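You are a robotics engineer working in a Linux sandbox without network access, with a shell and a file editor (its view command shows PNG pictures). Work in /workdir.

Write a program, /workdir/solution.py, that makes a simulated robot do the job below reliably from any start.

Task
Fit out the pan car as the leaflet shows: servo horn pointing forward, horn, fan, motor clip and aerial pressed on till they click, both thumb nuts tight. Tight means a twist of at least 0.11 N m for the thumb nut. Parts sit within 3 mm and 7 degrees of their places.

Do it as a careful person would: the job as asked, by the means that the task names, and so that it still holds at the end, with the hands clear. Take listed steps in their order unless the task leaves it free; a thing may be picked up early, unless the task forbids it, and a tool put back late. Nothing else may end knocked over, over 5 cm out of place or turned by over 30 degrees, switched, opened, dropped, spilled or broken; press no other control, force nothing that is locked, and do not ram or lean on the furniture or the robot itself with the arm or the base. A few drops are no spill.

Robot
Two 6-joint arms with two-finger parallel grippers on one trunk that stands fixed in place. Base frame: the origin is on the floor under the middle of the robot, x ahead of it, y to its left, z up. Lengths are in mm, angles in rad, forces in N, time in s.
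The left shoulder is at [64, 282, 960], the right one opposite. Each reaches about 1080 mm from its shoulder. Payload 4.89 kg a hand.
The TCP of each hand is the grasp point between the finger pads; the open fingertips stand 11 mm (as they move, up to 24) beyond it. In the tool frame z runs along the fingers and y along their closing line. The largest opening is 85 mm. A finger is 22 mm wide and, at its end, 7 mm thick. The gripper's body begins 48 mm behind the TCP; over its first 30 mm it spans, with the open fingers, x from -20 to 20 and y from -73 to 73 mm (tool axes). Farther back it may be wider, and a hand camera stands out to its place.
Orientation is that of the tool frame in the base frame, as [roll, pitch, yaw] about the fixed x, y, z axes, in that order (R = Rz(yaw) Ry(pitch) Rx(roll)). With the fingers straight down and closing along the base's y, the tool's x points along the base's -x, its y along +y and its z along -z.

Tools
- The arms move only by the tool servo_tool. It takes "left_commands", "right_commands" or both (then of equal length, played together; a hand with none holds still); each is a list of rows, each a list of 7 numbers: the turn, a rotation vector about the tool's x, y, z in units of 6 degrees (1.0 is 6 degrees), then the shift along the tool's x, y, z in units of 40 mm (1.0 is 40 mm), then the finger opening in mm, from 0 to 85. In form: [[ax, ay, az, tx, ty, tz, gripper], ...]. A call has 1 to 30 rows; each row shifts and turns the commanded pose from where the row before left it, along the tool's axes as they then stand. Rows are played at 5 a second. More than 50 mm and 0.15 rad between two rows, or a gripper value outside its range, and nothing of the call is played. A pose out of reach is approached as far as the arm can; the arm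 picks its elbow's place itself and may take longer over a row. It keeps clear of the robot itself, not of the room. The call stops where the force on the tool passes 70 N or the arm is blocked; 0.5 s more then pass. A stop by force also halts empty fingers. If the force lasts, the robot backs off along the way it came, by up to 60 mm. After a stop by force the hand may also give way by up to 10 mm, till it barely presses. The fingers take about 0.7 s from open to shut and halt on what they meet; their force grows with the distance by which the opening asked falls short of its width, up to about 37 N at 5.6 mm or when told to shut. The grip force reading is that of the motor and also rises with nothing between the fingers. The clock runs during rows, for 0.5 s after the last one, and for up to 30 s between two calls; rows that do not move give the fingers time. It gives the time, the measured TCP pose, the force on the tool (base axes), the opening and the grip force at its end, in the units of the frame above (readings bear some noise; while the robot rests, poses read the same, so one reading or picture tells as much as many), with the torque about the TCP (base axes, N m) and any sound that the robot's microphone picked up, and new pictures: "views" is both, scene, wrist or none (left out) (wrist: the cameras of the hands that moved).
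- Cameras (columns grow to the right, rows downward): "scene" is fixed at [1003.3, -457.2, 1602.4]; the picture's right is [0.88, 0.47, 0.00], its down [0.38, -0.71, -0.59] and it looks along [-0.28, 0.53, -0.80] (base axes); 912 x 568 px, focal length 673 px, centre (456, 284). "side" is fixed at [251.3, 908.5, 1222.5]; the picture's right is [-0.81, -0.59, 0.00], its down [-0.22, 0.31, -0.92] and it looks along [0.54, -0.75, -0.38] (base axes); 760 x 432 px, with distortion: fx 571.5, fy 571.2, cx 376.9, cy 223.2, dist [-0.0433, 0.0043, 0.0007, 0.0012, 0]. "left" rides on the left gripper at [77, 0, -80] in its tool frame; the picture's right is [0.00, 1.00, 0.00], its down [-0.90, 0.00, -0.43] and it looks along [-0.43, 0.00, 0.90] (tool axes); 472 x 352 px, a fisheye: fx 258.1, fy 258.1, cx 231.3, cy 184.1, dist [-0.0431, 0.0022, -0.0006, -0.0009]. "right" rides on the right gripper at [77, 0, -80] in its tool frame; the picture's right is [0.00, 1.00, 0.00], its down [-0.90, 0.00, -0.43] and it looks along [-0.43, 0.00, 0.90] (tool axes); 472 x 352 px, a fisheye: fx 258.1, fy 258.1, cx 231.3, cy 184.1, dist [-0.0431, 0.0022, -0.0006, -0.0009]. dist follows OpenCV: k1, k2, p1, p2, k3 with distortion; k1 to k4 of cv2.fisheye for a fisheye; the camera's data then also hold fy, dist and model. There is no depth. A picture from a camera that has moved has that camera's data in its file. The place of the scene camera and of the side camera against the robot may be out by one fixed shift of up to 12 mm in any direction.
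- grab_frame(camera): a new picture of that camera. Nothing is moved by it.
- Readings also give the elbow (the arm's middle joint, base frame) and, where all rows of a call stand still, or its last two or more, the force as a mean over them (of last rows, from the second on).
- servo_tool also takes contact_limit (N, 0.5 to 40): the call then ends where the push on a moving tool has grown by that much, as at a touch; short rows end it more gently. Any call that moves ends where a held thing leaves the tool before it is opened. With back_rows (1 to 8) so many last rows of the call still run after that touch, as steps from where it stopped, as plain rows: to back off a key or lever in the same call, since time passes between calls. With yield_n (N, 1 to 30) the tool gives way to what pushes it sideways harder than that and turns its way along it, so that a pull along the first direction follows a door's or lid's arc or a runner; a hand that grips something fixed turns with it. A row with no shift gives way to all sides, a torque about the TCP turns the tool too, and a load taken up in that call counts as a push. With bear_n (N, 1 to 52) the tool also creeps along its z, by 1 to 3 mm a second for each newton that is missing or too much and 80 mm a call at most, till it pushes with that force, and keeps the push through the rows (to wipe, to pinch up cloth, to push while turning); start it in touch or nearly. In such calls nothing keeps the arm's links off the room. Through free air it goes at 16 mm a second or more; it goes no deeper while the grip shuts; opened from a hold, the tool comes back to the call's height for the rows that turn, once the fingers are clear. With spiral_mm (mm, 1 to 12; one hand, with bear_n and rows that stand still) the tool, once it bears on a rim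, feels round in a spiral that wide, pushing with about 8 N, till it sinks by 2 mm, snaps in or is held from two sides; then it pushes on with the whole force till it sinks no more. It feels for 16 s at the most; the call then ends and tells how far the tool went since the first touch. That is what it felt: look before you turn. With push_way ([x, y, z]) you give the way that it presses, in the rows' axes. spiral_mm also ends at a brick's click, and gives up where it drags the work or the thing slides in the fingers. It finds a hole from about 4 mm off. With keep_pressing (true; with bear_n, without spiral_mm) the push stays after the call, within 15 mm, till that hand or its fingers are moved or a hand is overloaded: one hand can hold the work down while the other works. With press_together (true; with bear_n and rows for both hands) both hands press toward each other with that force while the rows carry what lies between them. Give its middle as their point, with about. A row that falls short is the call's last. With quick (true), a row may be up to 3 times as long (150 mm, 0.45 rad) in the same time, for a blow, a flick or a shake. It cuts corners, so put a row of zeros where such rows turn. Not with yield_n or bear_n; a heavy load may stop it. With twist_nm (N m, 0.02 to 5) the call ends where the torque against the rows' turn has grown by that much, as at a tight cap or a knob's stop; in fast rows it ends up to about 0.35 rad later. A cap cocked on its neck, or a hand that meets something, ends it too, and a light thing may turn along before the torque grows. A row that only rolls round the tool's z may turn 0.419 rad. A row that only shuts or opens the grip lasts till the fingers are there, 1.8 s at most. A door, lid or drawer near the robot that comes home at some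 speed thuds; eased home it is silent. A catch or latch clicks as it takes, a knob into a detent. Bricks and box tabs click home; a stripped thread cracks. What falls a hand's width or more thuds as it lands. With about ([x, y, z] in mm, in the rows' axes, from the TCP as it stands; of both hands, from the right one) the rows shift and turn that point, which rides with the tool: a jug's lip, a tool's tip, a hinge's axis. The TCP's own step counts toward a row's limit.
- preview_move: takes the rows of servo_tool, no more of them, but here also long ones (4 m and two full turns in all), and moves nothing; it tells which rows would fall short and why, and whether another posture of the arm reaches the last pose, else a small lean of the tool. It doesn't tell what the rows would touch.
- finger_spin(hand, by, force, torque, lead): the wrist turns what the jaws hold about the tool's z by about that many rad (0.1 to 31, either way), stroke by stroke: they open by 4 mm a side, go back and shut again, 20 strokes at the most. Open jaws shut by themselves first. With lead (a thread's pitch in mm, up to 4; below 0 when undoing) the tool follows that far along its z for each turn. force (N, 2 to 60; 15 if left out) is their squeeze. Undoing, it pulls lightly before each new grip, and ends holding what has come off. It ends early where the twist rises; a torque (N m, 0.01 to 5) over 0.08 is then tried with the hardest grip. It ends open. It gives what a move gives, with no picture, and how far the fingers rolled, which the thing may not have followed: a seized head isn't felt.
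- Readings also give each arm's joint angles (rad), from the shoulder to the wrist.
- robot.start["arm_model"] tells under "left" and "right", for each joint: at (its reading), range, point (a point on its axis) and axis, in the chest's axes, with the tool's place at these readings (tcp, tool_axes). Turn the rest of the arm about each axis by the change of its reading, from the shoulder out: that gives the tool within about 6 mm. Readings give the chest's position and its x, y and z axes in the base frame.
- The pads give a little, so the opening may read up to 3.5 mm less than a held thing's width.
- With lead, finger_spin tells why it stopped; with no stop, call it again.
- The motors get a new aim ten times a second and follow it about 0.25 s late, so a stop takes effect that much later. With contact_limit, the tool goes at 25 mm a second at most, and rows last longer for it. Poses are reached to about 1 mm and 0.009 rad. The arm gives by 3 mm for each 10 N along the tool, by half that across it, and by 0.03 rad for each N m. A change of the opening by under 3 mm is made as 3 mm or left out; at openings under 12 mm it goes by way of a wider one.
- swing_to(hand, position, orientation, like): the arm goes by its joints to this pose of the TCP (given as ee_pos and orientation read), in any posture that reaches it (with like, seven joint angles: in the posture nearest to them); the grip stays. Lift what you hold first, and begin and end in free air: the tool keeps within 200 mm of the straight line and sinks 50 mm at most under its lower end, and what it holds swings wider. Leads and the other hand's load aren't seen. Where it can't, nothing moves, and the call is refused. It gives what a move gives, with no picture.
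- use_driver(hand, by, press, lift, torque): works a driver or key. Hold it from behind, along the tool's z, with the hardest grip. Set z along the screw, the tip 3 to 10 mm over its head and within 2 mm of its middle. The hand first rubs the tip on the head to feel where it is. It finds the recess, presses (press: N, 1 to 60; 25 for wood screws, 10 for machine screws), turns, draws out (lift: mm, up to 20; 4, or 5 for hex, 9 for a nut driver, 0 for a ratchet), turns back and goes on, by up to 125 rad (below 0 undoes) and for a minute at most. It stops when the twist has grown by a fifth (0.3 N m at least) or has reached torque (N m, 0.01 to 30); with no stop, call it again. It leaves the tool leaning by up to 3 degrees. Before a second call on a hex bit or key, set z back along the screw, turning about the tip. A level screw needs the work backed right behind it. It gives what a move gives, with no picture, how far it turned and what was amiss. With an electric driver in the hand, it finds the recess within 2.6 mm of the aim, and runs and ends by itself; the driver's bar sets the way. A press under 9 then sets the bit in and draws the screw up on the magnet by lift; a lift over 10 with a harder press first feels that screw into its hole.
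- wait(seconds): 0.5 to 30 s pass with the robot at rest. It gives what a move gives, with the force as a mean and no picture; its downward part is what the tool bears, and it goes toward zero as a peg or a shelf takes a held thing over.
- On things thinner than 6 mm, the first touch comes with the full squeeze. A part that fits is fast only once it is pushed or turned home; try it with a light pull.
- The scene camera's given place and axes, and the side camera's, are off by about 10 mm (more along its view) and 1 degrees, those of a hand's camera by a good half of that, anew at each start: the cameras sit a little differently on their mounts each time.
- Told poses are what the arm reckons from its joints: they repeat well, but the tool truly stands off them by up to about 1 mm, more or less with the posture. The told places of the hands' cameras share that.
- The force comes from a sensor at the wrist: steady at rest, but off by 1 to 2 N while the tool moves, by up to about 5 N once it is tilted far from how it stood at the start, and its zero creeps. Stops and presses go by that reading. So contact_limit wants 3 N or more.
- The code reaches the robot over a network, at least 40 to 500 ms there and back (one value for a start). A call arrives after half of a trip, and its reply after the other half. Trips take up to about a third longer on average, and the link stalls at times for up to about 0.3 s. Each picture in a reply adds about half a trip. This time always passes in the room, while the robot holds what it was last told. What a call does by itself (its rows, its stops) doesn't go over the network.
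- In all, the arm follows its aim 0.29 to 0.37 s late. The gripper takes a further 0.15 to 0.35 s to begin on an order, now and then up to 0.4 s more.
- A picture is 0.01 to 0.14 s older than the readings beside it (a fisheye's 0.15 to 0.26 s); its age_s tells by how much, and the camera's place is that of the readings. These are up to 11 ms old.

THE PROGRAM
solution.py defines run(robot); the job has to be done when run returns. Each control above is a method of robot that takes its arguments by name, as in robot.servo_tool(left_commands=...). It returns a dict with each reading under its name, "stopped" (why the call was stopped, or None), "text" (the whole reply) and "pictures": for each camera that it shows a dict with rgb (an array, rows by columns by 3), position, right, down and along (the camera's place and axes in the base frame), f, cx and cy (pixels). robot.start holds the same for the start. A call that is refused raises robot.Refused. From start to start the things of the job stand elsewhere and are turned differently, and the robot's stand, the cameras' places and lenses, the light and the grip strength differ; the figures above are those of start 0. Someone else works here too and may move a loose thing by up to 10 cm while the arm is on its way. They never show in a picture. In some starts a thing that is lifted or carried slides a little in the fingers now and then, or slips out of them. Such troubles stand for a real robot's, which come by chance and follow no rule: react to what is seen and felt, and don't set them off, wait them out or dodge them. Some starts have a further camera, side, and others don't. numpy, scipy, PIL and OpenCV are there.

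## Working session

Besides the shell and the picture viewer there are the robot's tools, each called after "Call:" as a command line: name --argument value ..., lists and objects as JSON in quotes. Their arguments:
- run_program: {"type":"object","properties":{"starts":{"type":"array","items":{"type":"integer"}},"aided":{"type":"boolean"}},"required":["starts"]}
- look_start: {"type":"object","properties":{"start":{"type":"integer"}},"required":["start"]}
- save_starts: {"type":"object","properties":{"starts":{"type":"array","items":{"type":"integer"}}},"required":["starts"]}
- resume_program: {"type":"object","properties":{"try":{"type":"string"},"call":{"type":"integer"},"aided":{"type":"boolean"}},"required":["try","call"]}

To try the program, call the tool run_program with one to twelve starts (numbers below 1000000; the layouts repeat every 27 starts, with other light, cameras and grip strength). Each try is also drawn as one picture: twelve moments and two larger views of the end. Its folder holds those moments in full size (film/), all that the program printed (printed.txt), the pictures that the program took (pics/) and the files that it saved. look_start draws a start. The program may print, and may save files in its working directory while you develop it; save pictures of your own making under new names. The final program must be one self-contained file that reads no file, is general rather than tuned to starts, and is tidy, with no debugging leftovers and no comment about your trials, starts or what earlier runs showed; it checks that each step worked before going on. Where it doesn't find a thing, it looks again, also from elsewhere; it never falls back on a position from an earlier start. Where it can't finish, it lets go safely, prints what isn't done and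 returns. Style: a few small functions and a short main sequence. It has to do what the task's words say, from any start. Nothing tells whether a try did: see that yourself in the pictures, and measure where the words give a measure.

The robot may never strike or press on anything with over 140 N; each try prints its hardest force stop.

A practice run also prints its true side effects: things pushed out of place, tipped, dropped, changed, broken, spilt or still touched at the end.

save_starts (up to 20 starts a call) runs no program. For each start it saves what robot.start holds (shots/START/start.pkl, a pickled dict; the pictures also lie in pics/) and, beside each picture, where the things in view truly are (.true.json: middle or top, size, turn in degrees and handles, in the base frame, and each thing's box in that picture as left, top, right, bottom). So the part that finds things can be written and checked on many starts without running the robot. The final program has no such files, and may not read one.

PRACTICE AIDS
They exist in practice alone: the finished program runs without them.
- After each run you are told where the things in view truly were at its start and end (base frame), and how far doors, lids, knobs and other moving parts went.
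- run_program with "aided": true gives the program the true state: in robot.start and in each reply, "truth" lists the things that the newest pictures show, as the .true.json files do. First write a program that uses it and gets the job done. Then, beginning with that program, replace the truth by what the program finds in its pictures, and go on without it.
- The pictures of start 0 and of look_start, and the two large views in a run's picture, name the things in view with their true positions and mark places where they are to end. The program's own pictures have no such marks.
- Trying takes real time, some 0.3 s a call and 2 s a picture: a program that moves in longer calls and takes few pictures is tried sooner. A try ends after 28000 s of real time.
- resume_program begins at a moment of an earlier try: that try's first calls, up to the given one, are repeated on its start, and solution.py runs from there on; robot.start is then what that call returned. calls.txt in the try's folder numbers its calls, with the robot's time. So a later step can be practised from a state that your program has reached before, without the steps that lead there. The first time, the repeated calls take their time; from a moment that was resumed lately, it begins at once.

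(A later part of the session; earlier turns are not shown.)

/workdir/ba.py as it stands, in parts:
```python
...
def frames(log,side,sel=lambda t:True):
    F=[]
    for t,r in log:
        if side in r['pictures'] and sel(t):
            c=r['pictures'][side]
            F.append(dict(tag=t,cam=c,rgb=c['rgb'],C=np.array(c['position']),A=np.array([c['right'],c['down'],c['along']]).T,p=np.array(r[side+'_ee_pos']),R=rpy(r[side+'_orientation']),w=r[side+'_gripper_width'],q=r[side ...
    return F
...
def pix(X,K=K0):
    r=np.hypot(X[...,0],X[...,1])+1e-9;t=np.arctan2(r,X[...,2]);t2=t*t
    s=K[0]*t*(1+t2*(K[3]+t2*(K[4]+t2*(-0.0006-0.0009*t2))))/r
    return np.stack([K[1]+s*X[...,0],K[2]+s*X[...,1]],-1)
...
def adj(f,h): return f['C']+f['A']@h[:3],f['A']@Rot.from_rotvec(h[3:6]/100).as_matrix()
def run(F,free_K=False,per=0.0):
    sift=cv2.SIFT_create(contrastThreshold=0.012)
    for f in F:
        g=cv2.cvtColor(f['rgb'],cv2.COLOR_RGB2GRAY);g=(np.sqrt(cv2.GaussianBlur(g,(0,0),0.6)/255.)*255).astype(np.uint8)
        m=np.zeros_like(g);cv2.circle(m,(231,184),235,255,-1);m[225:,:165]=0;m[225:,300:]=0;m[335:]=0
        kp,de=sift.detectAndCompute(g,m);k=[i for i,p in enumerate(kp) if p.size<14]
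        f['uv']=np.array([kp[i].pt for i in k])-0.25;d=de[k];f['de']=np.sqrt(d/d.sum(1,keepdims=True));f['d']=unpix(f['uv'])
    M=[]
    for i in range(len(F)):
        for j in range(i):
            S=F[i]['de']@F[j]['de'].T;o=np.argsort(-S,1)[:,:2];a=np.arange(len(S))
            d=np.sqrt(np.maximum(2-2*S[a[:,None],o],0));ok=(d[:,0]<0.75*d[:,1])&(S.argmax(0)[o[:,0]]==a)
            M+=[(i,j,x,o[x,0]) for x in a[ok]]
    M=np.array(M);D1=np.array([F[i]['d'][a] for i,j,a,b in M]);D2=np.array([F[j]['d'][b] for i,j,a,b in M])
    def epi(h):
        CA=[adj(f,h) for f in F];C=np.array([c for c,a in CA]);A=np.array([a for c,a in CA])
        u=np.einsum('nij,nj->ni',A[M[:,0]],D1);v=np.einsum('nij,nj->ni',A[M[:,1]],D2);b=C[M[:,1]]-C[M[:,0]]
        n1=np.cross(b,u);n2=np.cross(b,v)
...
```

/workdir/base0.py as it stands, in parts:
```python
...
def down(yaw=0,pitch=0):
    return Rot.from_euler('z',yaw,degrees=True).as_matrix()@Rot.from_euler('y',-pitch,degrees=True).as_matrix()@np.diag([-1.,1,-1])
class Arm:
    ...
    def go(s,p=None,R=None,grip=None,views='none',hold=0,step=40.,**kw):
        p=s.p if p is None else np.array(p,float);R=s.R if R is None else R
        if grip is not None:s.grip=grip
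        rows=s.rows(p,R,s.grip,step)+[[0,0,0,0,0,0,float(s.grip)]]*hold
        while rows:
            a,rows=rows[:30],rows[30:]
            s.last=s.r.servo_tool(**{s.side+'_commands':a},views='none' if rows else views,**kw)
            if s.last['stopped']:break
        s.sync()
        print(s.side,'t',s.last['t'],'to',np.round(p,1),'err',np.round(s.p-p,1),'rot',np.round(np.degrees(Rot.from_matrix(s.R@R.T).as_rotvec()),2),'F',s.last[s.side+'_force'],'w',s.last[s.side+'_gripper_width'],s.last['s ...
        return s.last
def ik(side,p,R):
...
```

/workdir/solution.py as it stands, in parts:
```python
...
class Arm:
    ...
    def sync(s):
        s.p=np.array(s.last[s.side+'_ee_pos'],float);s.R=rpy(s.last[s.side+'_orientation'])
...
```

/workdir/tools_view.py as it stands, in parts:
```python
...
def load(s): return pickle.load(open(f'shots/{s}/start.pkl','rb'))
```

```bash
cd /workdir; cat > ortho.py <<'E'
from ba import *
def mask():
    m=np.zeros((352,472),np.float32);cv2.circle(m,(231,184),238,1,-1);m[225:,:165]=0;m[225:,295:]=0;m[335:]=0;m[:3]=0;return m
MK=mask()
def plane(F,O,U,V,ur,vr,s=6,maxang=40,gam=0.6,top=None,bare=False):
    "image on plane O+u*U+v*V, u to the right, v up"
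    u=np.arange(ur[0],ur[1],1/s);v=np.arange(vr[1],vr[0],-1/s)
    P=(np.array(O)+u[None,:,None]*np.array(U)+v[:,None,None]*np.array(V)).astype(np.float32);N=np.cross(U,V)
    acc=0;ws=1e-12
    for f in F:
        D=P-f['C2'].astype(np.float32);d=np.linalg.norm(D,axis=-1);ca=-(D@N)/d
        w=np.clip((ca-np.cos(np.radians(maxang)))*8,0,1)*(100/d)**4
        if w.max()<=0:continue
        q=pix(D@f['A2']).astype(np.float32)
        w=w*cv2.remap(MK,q[...,0],q[...,1],cv2.INTER_LINEAR)
        acc=acc+cv2.remap(f['rgb'][:,:,::-1].astype(np.float32),q[...,0],q[...,1],cv2.INTER_CUBIC)*w[...,None];ws=ws+w
    im=acc/ws[...,None]
    im=(np.clip(im/(top or np.percentile(im,99)),0,1)**gam*255).astype(np.uint8)
    if bare:return im
    st=10 if s<10 else 5
    for a in range(int(np.ceil(ur[0]/st))*st,int(ur[1]),st):
        x=int(round((a-ur[0])*s));cv2.line(im,(x,0),(x,8),(0,0,255));cv2.putText(im,str(a),(x-10,20),0,0.38,(0,0,255))
        for b in range(int(np.ceil(vr[0]/st))*st,int(vr[1]),st):
            y=int(round((vr[1]-b)*s));im[max(y-1,0):y+1,max(x-1,0):x+1]=(0,0,255)
    for b in range(int(np.ceil(vr[0]/st))*st,int(vr[1]),st):
        y=int(round((vr[1]-b)*s));cv2.putText(im,str(b),(0,y+4),0,0.38,(0,0,255))
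    return im
E
python3 - <<'E'
from ortho import *
F,X=pickle.load(open('car0.pkl','rb'))
ims=[plane(F,[845,216,740+z],[0,1,0],[-1,0,0],(-180,180),(-r,r),5,a,top=150) for z,r,a in((8.8,72,35),(16,100,60))]
cv2.imwrite('v/a.png',np.vstack(ims))
E
```

```text
(no output)
```

View /workdir/v/a.png

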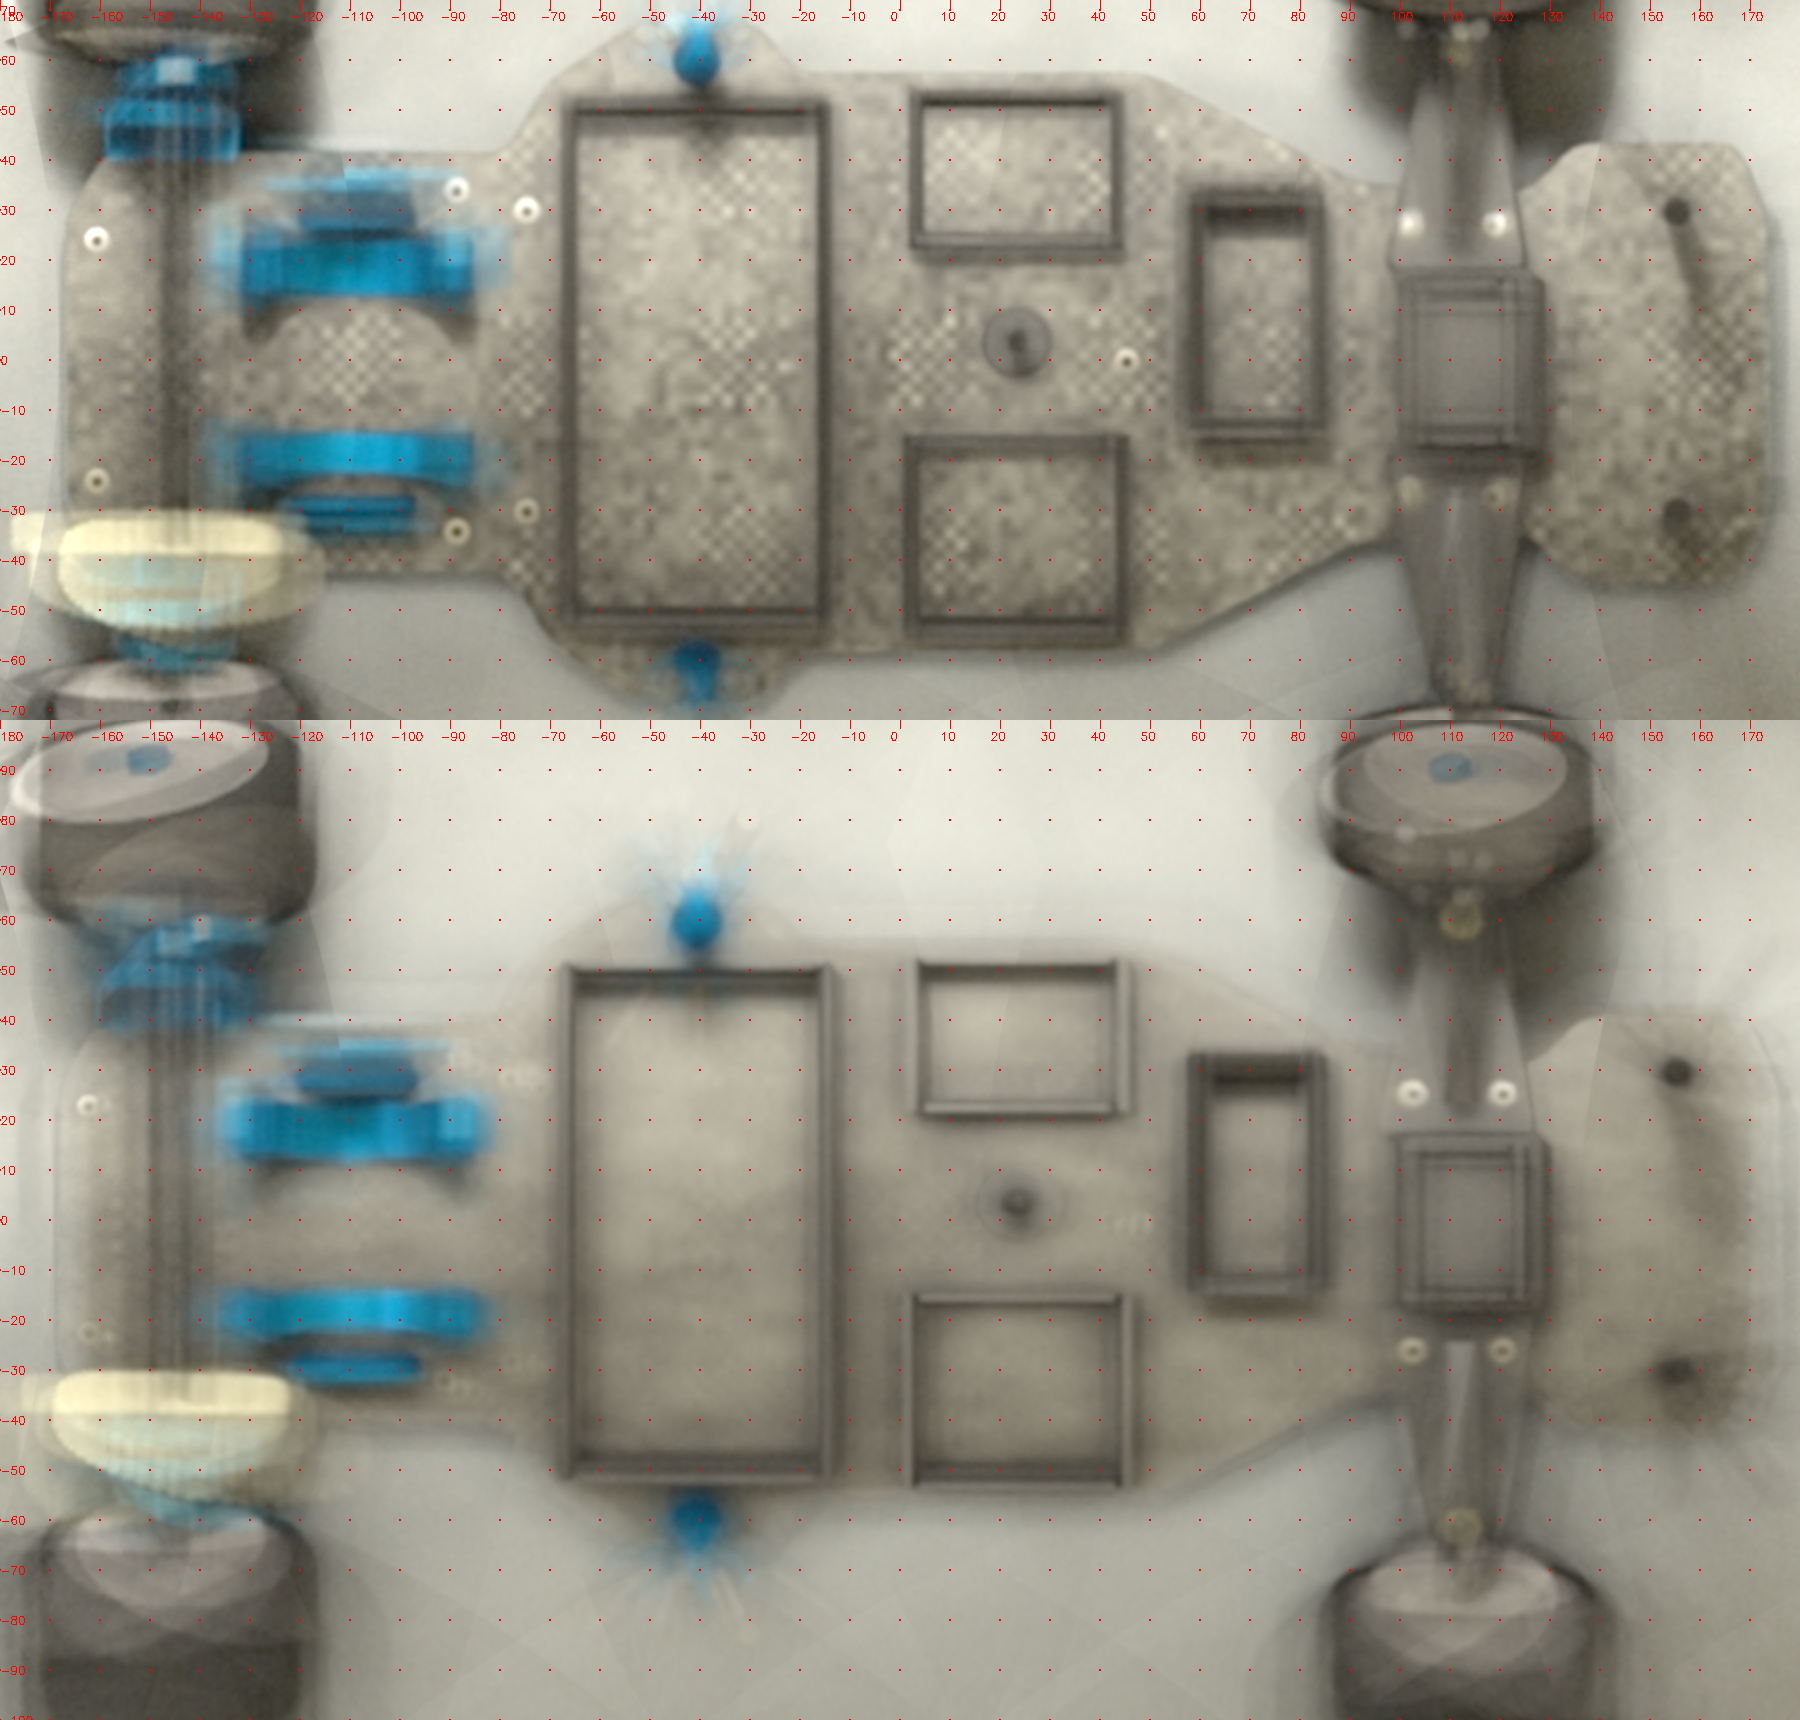

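```bash
cd /workdir; sed -i "s/^        print(s.side,'t'/        open('moves.txt','a').write(' '.join(map(str,(s.side,'t'/; s/s.last\['stopped'\])$/s.last['stopped'])))+'\\\\n')/" base0.py; grep -n "moves.txt" base0.py; cat base0.py > solution.py; python3 - <<'E' >> solution.py
import json
print('TH=',json.load(open('shots/0/pics/000_scene.true.json'))['things'])
E
cat >> solution.py <<'E'
CAM=np.array([77,0,-80.]);AX=np.array([-0.4294,0,0.9031])
HP=np.array([[x,y,z] for x in(-12,12) for y in(-52,52) for z in(11,-10,-26)]+[[x,y,-48] for x in(-20,20) for y in range(-73,74,18)]+[[77+x,y,-80+z] for x in(-22,22) for y in(-22,0,22) for z in(-20,14)]+[[x,y,z] for x in(-50,50) for y in(-45,0,45) for z in(-100,-150,-200,-250)])
def clear(p,R):
    P=p+HP@R.T
    if P[:,2].min()<765:return False
    if ((P[:,0]>1010+(P[:,2]-740)*0.58)&(P[:,1]<400)&(P[:,1]>-90)).any():return False
    if ((P[:,0]>930)&(P[:,1]>550)&(P[:,2]<850)).any():return False
    for t in TH:
        a=np.radians(t['yaw']);D=P-t['centre'];u=D[:,0]*np.cos(a)+D[:,1]*np.sin(a);v=-D[:,0]*np.sin(a)+D[:,1]*np.cos(a)
        if ((abs(u)<t['size'][0]/2+20)&(abs(v)<t['size'][1]/2+20)&(P[:,2]<t['foot_top_z'][1]+10)).any():return False
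    return True
def run(robot):
    A={'left':Arm(robot,'left'),'right':Arm(robot,'right')}
    log=[]
    def shot(a,p,R,tag):
        a.go([a.p[0],a.p[1],850]) if ik(a.side,[a.p[0],a.p[1],850],a.R)[0]<815 else None
        a.go([p[0],p[1],850],R)
        r=a.go(p,R,views='wrist',hold=3);log.append((tag,r))
    def around(a,c,tag,rev):
        for yaw in [-150,-100,-50,0,50,100,150][::rev]:
          for pitch,off in((8,-22),(38,0)):
            R=down(yaw,pitch);ax=R@Rot.from_euler('y',-off,degrees=True).apply(AX)
            for d in range(64,200,4):
                p=c-ax*d-R@CAM
                if clear(p,R) and ik(a.side,p,R)[0]<812 and ik(a.side,[p[0],p[1],850],R)[0]<815:
                    shot(a,p,R,tag);break
    L,Rt=A['left'],A['right']
    for yaw in(0,90):
        L.go([560,60,1000],down(yaw))
        if yaw==0:
            Rr=down(90,65);Rt.go(np.array([560,-130,1050])-Rr@CAM,Rr)
        for w in(85,40,0):
            L.go(grip=w,hold=5);r=robot.grab_frame(camera='right');log.append((('hand',yaw,w),r))
            log.append((('own',w),robot.grab_frame(camera='left')))
    Rt.go([560,-400,1000],down());L.go([680,100,900],down(),85)
    rev=1
    th=TH+[dict(name='rest',centre=[783,-18,745])]
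    for a,names in((L,['speed controller','rest','radio receiver','motor clip','steering servo','aerial mast','bumper brace','foam bumper','lap transponder','servo horn']),(Rt,['brushless motor','cooling fan','battery strap','thumb nut','short race battery'])):
        a.go([700,a.p[1],900])
        for n in names:
            t=[t for t in th if t['name']==n][-1]
            around(a,np.array(t['centre'],float),n,rev);rev=-rev
        a.go([a.p[0]-50,a.p[1],900]);a.go([560,400 if a is L else -400,1000],down())
    pickle.dump(log,open('log.pkl','wb'))
E
```

```text
28:        open('moves.txt','a').write(' '.join(map(str,(s.side,'t',s.last['t'],'to',np.round(p,1),'err',np.round(s.p-p,1),'rot',np.round(np.degrees(Rot.from_matrix(s.R@R.T).as_rotvec()),2),'F',s.last[s.side+'_force'],'w',s.last[s.side+'_gripper_width'],s.last['stopped'])))+'\n')
```

Call:
run_program --starts '[0]' --aided true

```text
start 0: the program ran to its end; ended at 839 s after 482 calls; force stops 0; side effects: none; picture: runs/006_start0/film.png
truly, at the start (base frame, mm): pan car chassis middle [845.0, 216.0, 769.0], turned -90.0 degrees; steering servo middle [689.0, 465.0, 761.0], turned 0.0 degrees; radio receiver middle [666.0, 105.0, 748.0], turned 16.0 degrees; speed controller middle [670.0, 22.0, 752.0], turned 169.0 degrees; lap transponder middle [977.0, 362.0, 747.0], turned -42.0 degrees; short race battery middle [892.0, -10.0, 752.0], turned -89.0 degrees; battery strap middle [865.0, -122.0, 745.0], turned 172.0 degrees; foam bumper middle [950.0, 497.0, 749.0], turned -77.0 degrees; bumper brace middle [824.0, 545.0, 744.0], turned 153.0 degrees; brushless motor middle [742.0, -211.0, 758.0], turned -38.0 degrees; servo horn middle [986.0, 206.0, 745.0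], turned -107.0 degrees; cooling fan middle [805.0, -136.0, 745.0], turned -153.0 degrees; motor clip middle [631.0, 219.0, 747.0], turned 76.0 degrees; aerial mast middle [704.0, 525.0, 782.0], turned -120.0 degrees; thumb nut middle [933.0, -103.0, 746.0], turned -33.0 degrees; thumb nut middle [912.0, -200.0, 746.0], turned -70.0 degrees
truly, at the end (base frame, mm): pan car chassis middle [845.0, 216.0, 769.0], turned -90.0 degrees; steering servo middle [689.0, 465.0, 761.0], turned 0.0 degrees; radio receiver middle [666.0, 105.0, 748.0], turned 16.0 degrees; speed controller middle [670.0, 22.0, 752.0], turned 169.0 degrees; lap transponder middle [977.0, 362.0, 747.0], turned -42.0 degrees; short race battery middle [892.0, -10.0, 752.0], turned -89.0 degrees; battery strap middle [865.0, -122.0, 745.0], turned 172.0 degrees; foam bumper middle [950.0, 497.0, 749.0], turned -77.0 degrees; bumper brace middle [824.0, 545.0, 744.0], turned 153.0 degrees; brushless motor middle [742.0, -211.0, 758.0], turned -38.0 degrees; servo horn middle [986.0, 206.0, 745.0], turned -107.0 degrees; cooling fan middle [805.0, -136.0, 745.0], turned -153.0 degrees; motor clip middle [631.0, 219.0, 747.0], turned 76.0 degrees; aerial mast middle [704.0, 525.0, 782.0], turned -120.0 degrees; thumb nut middle [933.0, -103.0, 746.0], turned -33.0 degrees; thumb nut middle [912.0, -200.0, 746.0], turned -70.0 degrees
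```

```bash
cd /workdir; python3 - <<'E'
from ba import *
import collections
log=pickle.load(open('runs/006_start0/log.pkl','rb'))
print(collections.Counter(t for t,r in log if isinstance(t,str)))
print(log[0][1].keys())
ims=[(np.clip(list(r['pictures'].values())[0]['rgb'][:,:,::-1]/220.,0,1)**0.6*255).astype(np.uint8) for t,r in log[:12]]
cv2.imwrite('v/a.png',np.vstack([np.hstack(ims[0:6:2]),np.hstack(ims[6:12:2]),np.hstack(ims[1:6:2])]))
E
export OMP_NUM_THREADS=1 OPENBLAS_NUM_THREADS=1; python3 - <<'E'
import re
s=open('ba.py').read()
s=s.replace("for j in range(i):","for j in range(max(0,i-win),i):").replace("def run(F,free_K=False,per=0.0):","def run(F,free_K=False,per=0.0,win=99):")
open('ba.py','w').write(s)
from ba import *
import time
log=pickle.load(open('runs/006_start0/log.pkl','rb'))
for side in('left','right'):
    F=frames(log,side,lambda t:isinstance(t,str));t=time.time()
    C,A,K,X,x=run(F,False,0.3,8);print(time.time()-t,np.median(X[abs(X[:,2]-740)<2,2]))
    for f,c,a in zip(F,C,A):f['C2']=c;f['A2']=a;f.pop('de')
    pickle.dump((F,X),open(f'parts0_{side}.pkl','wb'))
E
```

```text
Counter({'speed controller': 14, 'motor clip': 14, 'aerial mast': 14, 'brushless motor': 14, 'radio receiver': 12, 'steering servo': 12, 'bumper brace': 12, 'cooling fan': 12, 'battery strap': 11, 'thumb nut': 11, 'rest': 9, 'foam bumper': 9, 'short race battery': 4, 'lap transponder': 3})
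dict_keys(['stopped', 'text', 'taken', 'truth', 'pictures'])
matches 5365 2575 h [ 2.54 -0.68 -8.57 -0.52  0.17 -0.15] med 0.2779647113221889
pts 339 obs 1212 med 0.1 h [ 2.56 -0.78 -8.53 -0.46  0.14 -0.13] K [ 2.581e+02  2.313e+02  1.841e+02 -4.310e-02  2.200e-03] frame sd [0.13 0.12 0.12 0.05 0.04 0.07]
7.530249118804932 740.0270141565951
matches 3095 1272 h [-1.16 -0.21  1.56  0.62  0.76 -0.85] med 0.3602147147626314
pts 145 obs 522 med 0.125 h [-1.37  0.21  1.13  0.59  0.94 -0.99] K [ 2.581e+02  2.313e+02  1.841e+02 -4.310e-02  2.200e-03] frame sd [0.18 0.15 0.19 0.06 0.04 0.07]
3.073439836502075 740.1564291433085
```

View /workdir/v/a.png

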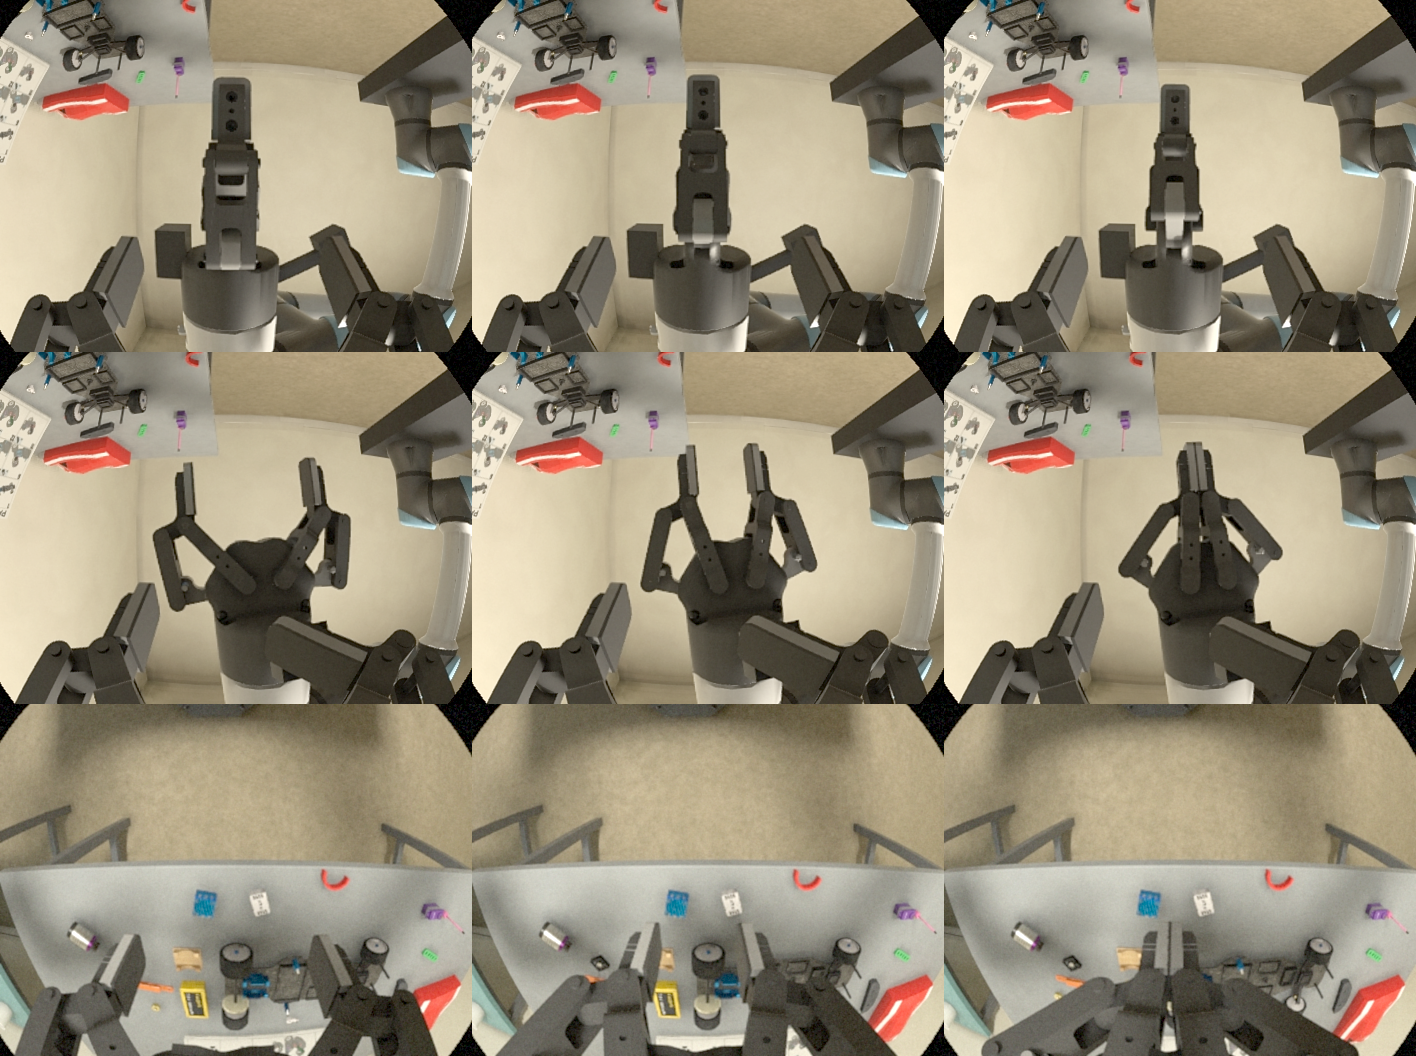

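```bash
cd /workdir
cat > crop.py <<'E'
from ortho import *
import json
TH={t['name']:t for t in json.load(open('shots/0/pics/000_scene.true.json'))['things']}
TH['rest']=dict(centre=[783,-18,745],size=[50,50,10],yaw=0)
PF=pickle.load(open('parts0_left.pkl','rb'))[0]+pickle.load(open('parts0_right.pkl','rb'))[0]
def virt(f,c,half,n):
    d=np.array(c)-f['C2'];L=np.linalg.norm(d);d/=L
    r=np.cross(d,[0,0,1.]);r/=np.linalg.norm(r);dn=np.cross(d,r)
    return d,r,dn,L
def crop(f,c,half,n=300,gam=0.7):
    d,r,dn,L=virt(f,c,half,n);a=np.linspace(-half,half,n)
    P=d*L+a[None,:,None]*r+a[:,None,None]*dn
    q=pix(P@f['A2']).astype(np.float32)
    im=cv2.remap(f['rgb'][:,:,::-1],q[...,0],q[...,1],cv2.INTER_CUBIC)
    return (np.clip(im/220.,0,1)**gam*255).astype(np.uint8)
E
export OMP_NUM_THREADS=1; python3 - <<'E'
from crop import *
def sheet(names,out):
    rows=[]
    for n,half in names:
        F=[f for f in PF if f['tag']==n];idx=np.linspace(0,len(F)-1,6).round().astype(int)
        rows.append(np.hstack([crop(F[i],TH[n]['centre'],half,gam=0.45 if n in('cooling fan','foam bumper') else 0.8) for i in idx]))
    cv2.imwrite(out,np.vstack(rows))
sheet([('speed controller',30),('cooling fan',25),('steering servo',36),('motor clip',30),('aerial mast',45),('thumb nut',16)],'v/a.png')
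sheet([('brushless motor',40),('battery strap',70),('bumper brace',44),('foam bumper',70),('radio receiver',26)],'v/b.png')
E
```

```text
(no output)
```

View /workdir/v/a.png

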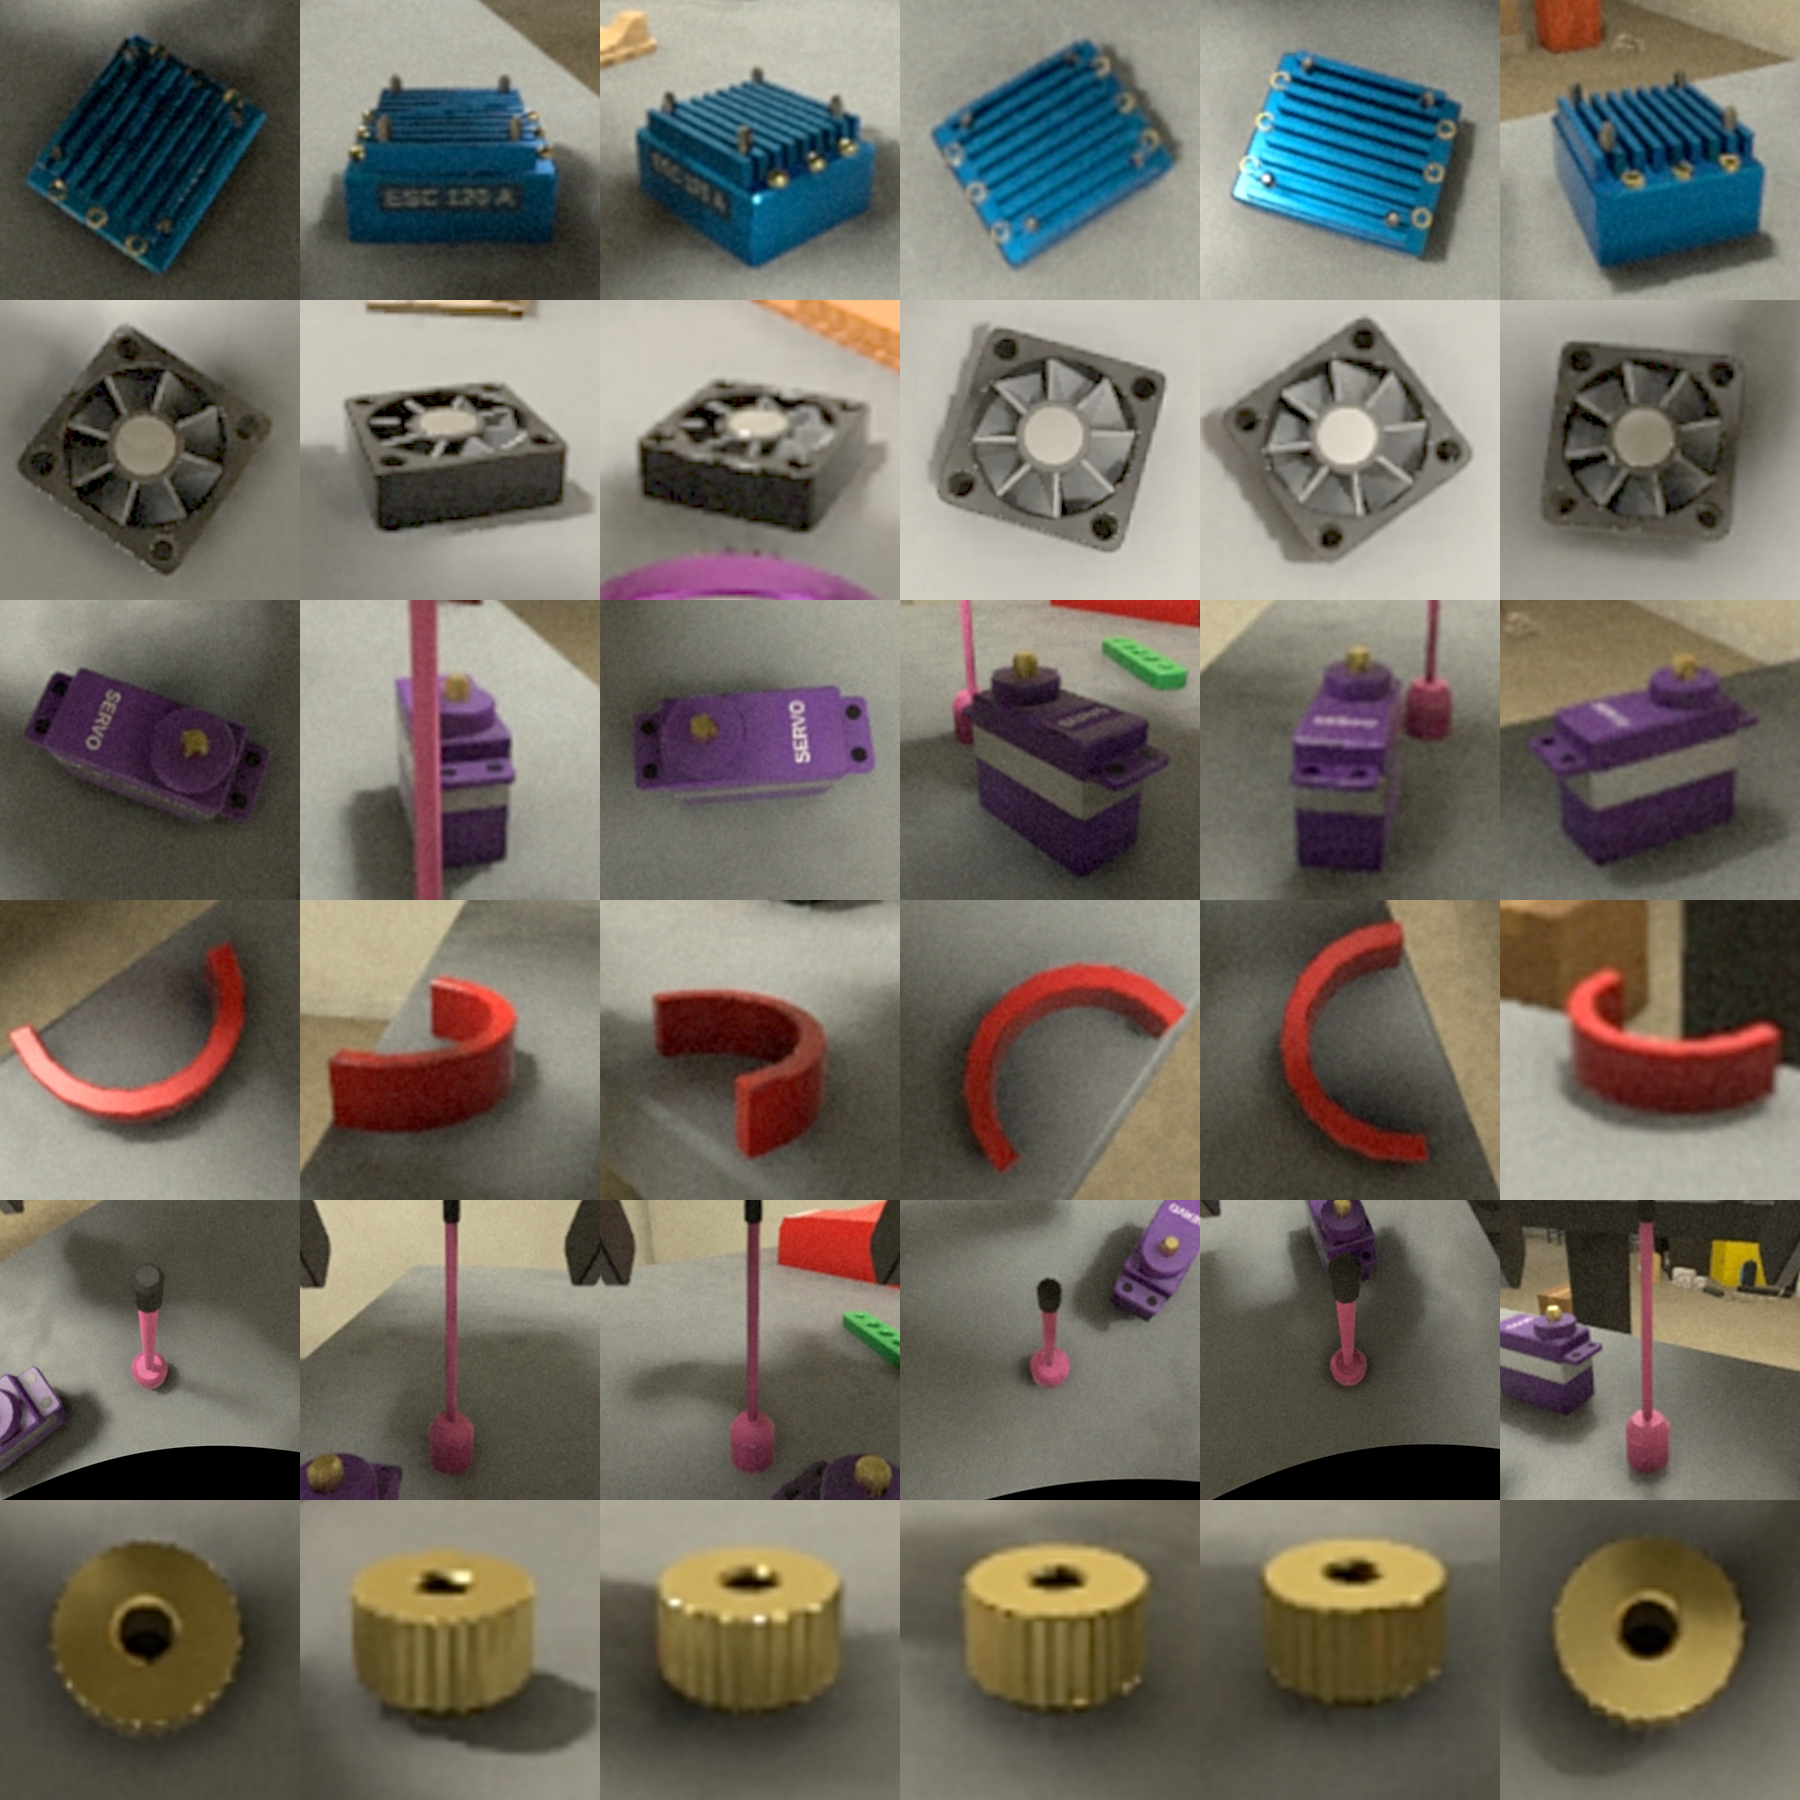

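View /workdir/v/b.png

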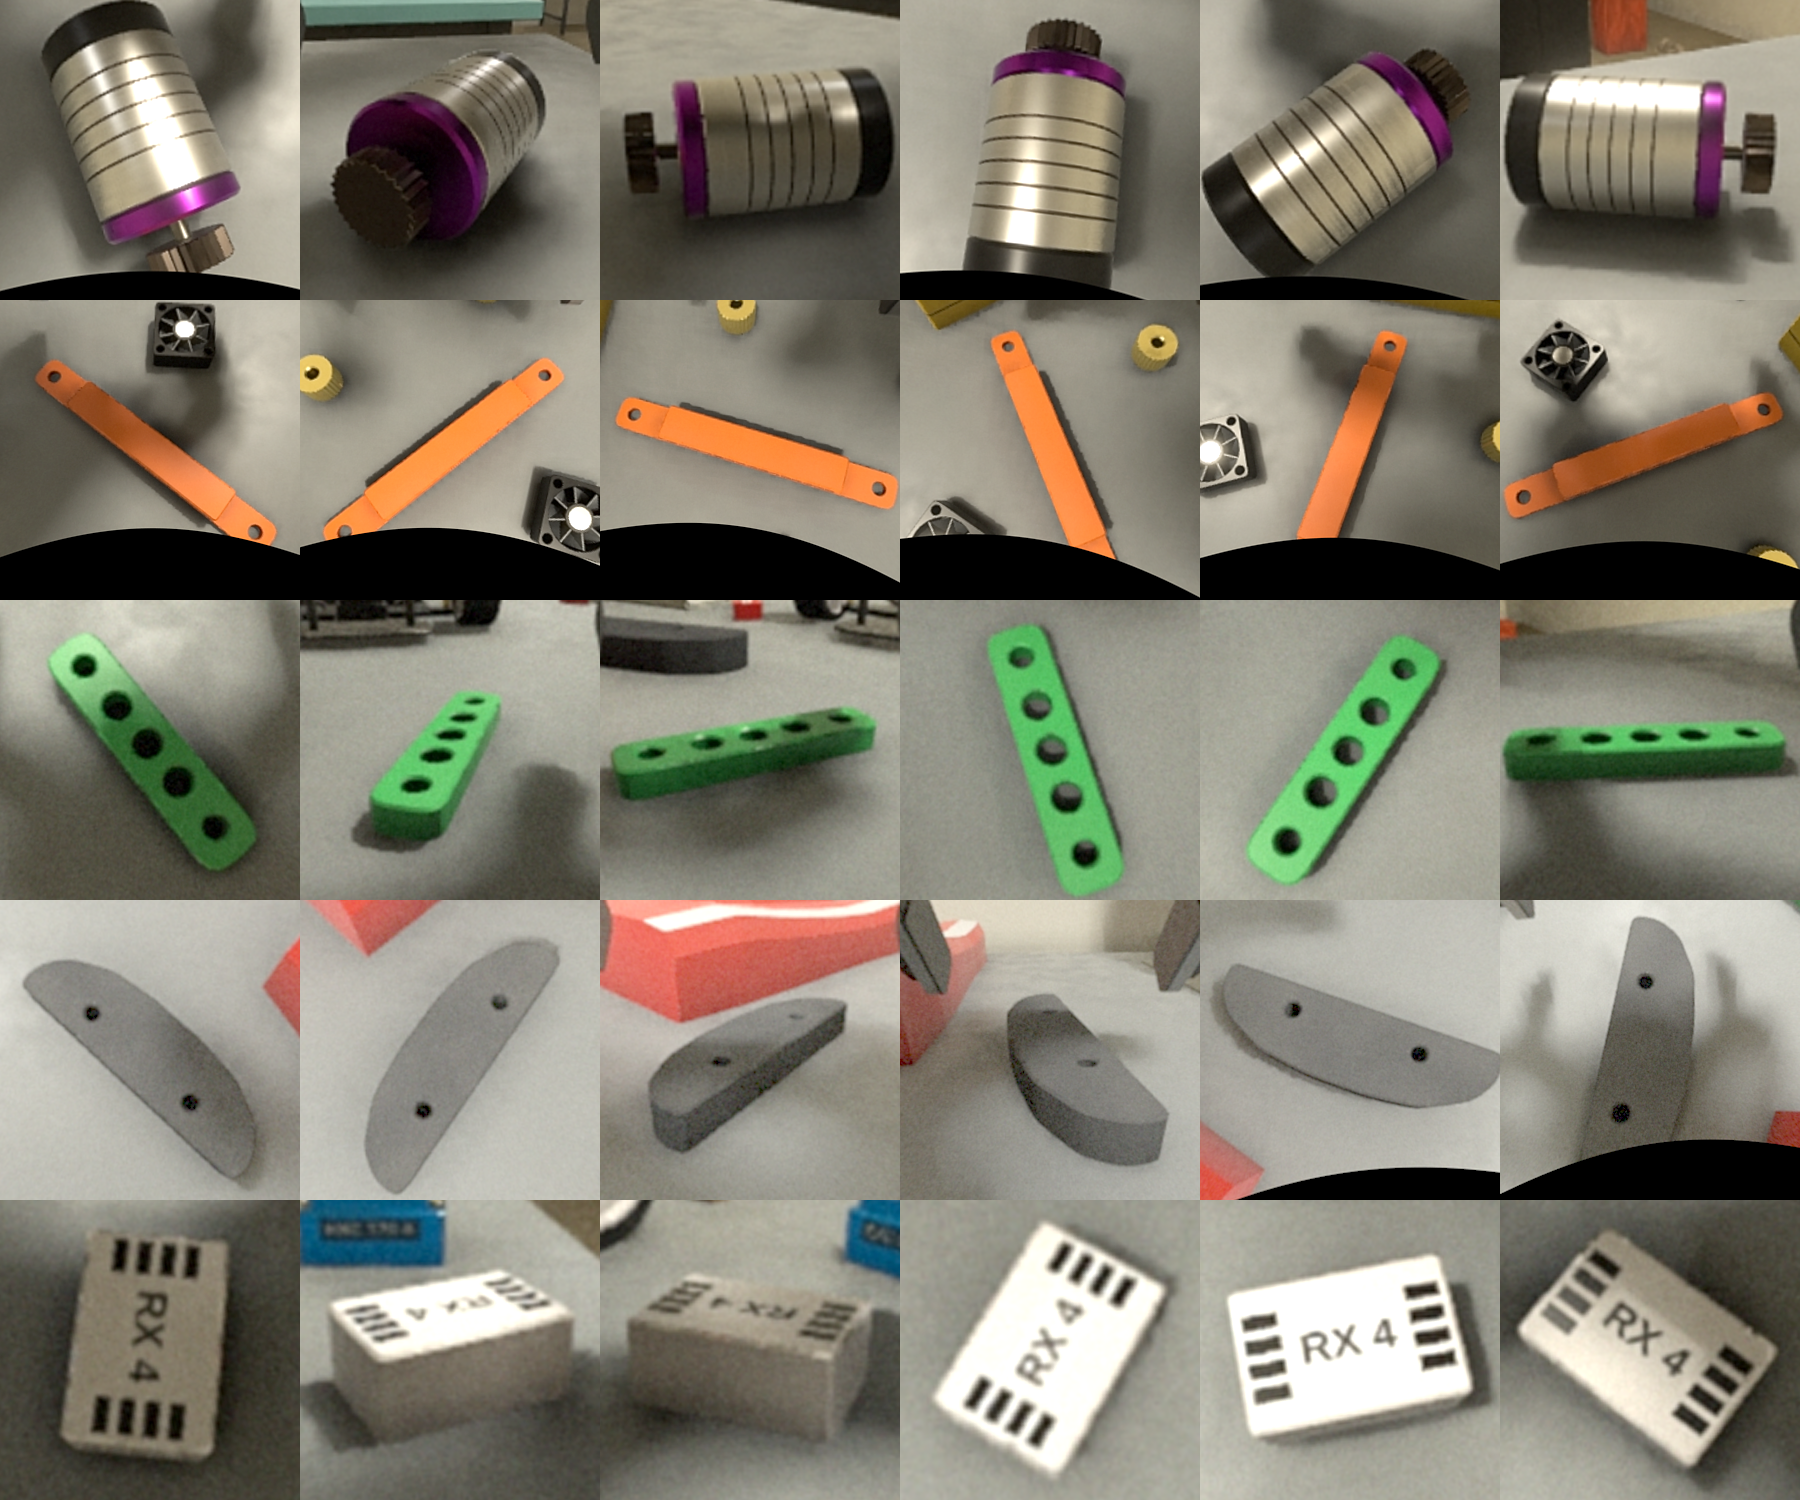

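```bash
cd /workdir
python3 - <<'E'
import json,glob,re
th={}
for f in sorted(glob.glob('shots/22/pics/*.true.json')):
    for t in json.load(open(f))['things']: th[(t['name'],tuple(t['centre']))]=t
s=open('solution.py').read()
s=re.sub(r'TH=.*',lambda m:'TH='+repr(list(th.values())),s,1)
s=s.replace("(P[:,1]<400)&(P[:,1]>-90)","(P[:,1]<340)&(P[:,1]>-190)").replace("(P[:,1]>550)","(P[:,1]>460)")
s=s[:s.index("    L,Rt=A['left'],A['right']")]+'''    L,Rt=A['left'],A['right']
    out=open('ctl.txt','w')
    def raw(rows,note,**kw):
        L.last=robot.servo_tool(left_commands=rows,views='none',**kw);p0,R0=L.p,L.R;L.sync()
        print(note,L.last['t'],'d',(L.p-p0).round(2),'r',(Rot.from_matrix(L.R@R0.T).as_rotvec()*1000).round(1),'p',L.p,file=out)
    L.go([700,300,900],down());print('start',L.p,file=out)
    Z=[0,0,0,0,0,0,85]
    for i in range(3):raw([Z],'zero')
    for d in (0.1,0.1,0.1,0.3,0.3,0.3,-0.3,-0.3,0.6,-0.6,1,-1,1,-1,3,-3,10,-10):raw([[0,0,0,0,d/40,0,85]],f'y{d}')
    for d in (0.3,0.3,-0.3,1,1,1,1,-4):raw([[0,0,0,0,0,d/40,85]],f'z{d}')
    for d in (0.2,0.2,-0.2,1,-1):raw([[0,d/6,0,0,0,0,85]],f'ry{d}')
    raw([[0,0,0,0,0,0.1,85]]*5,'z20 in 5');raw([Z],'zero')
    raw([[0,0,0,0,0,-0.1,85]]*5,'z-20 in 5');raw([Z],'zero')
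    raw([[0,0,0,0,1,0,85]]*3,'y120');raw([Z],'zero');raw([Z]*3,'zero')
    raw([[0,0,0,0,-1,0,85]]*3+[Z]*3,'y-120 hold');raw([Z],'zero')
    for i in range(6):
        L.go([760,250,860],down(40));print('conv',(L.p-[760,250,860]).round(2),(Rot.from_matrix(L.R@down(40).T).as_rotvec()*1000).round(1),file=out)
    out.close()
    Rt.go([560,-500,1000],down())
    rev=1
    for n in ['servo horn','lap transponder','foam bumper','short race battery']:
        t=[t for t in TH if t['name']==n][-1]
        around(L,np.array(t['centre'],float),n,rev);rev=-rev
    for X in(-110,-40,23,72,112,150):
        a=np.radians(86);c=np.array([848+X*np.cos(a),129+X*np.sin(a),762])
        for yaw,pitch in [(-4,45),(-4,30),(-49,35),(-94,35),(-94,0),(176-15,10),(86,0),(86,35),(41,35)][::rev]:
            R=down(yaw,pitch);ax=R@AX
            for d in range(64,220,4):
                p=c-ax*d-R@CAM
                if clear(p,R) and ik('left',p,R)[0]<812 and ik('left',[p[0],p[1],850],R)[0]<815:
                    shot(L,p,R,'car');break
        rev=-rev
    pickle.dump(log,open('log.pkl','wb'))
'''
open('solution.py','w').write(s)
E
```

```text
<stdin>:6: DeprecationWarning: 'count' is passed as positional argument
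```

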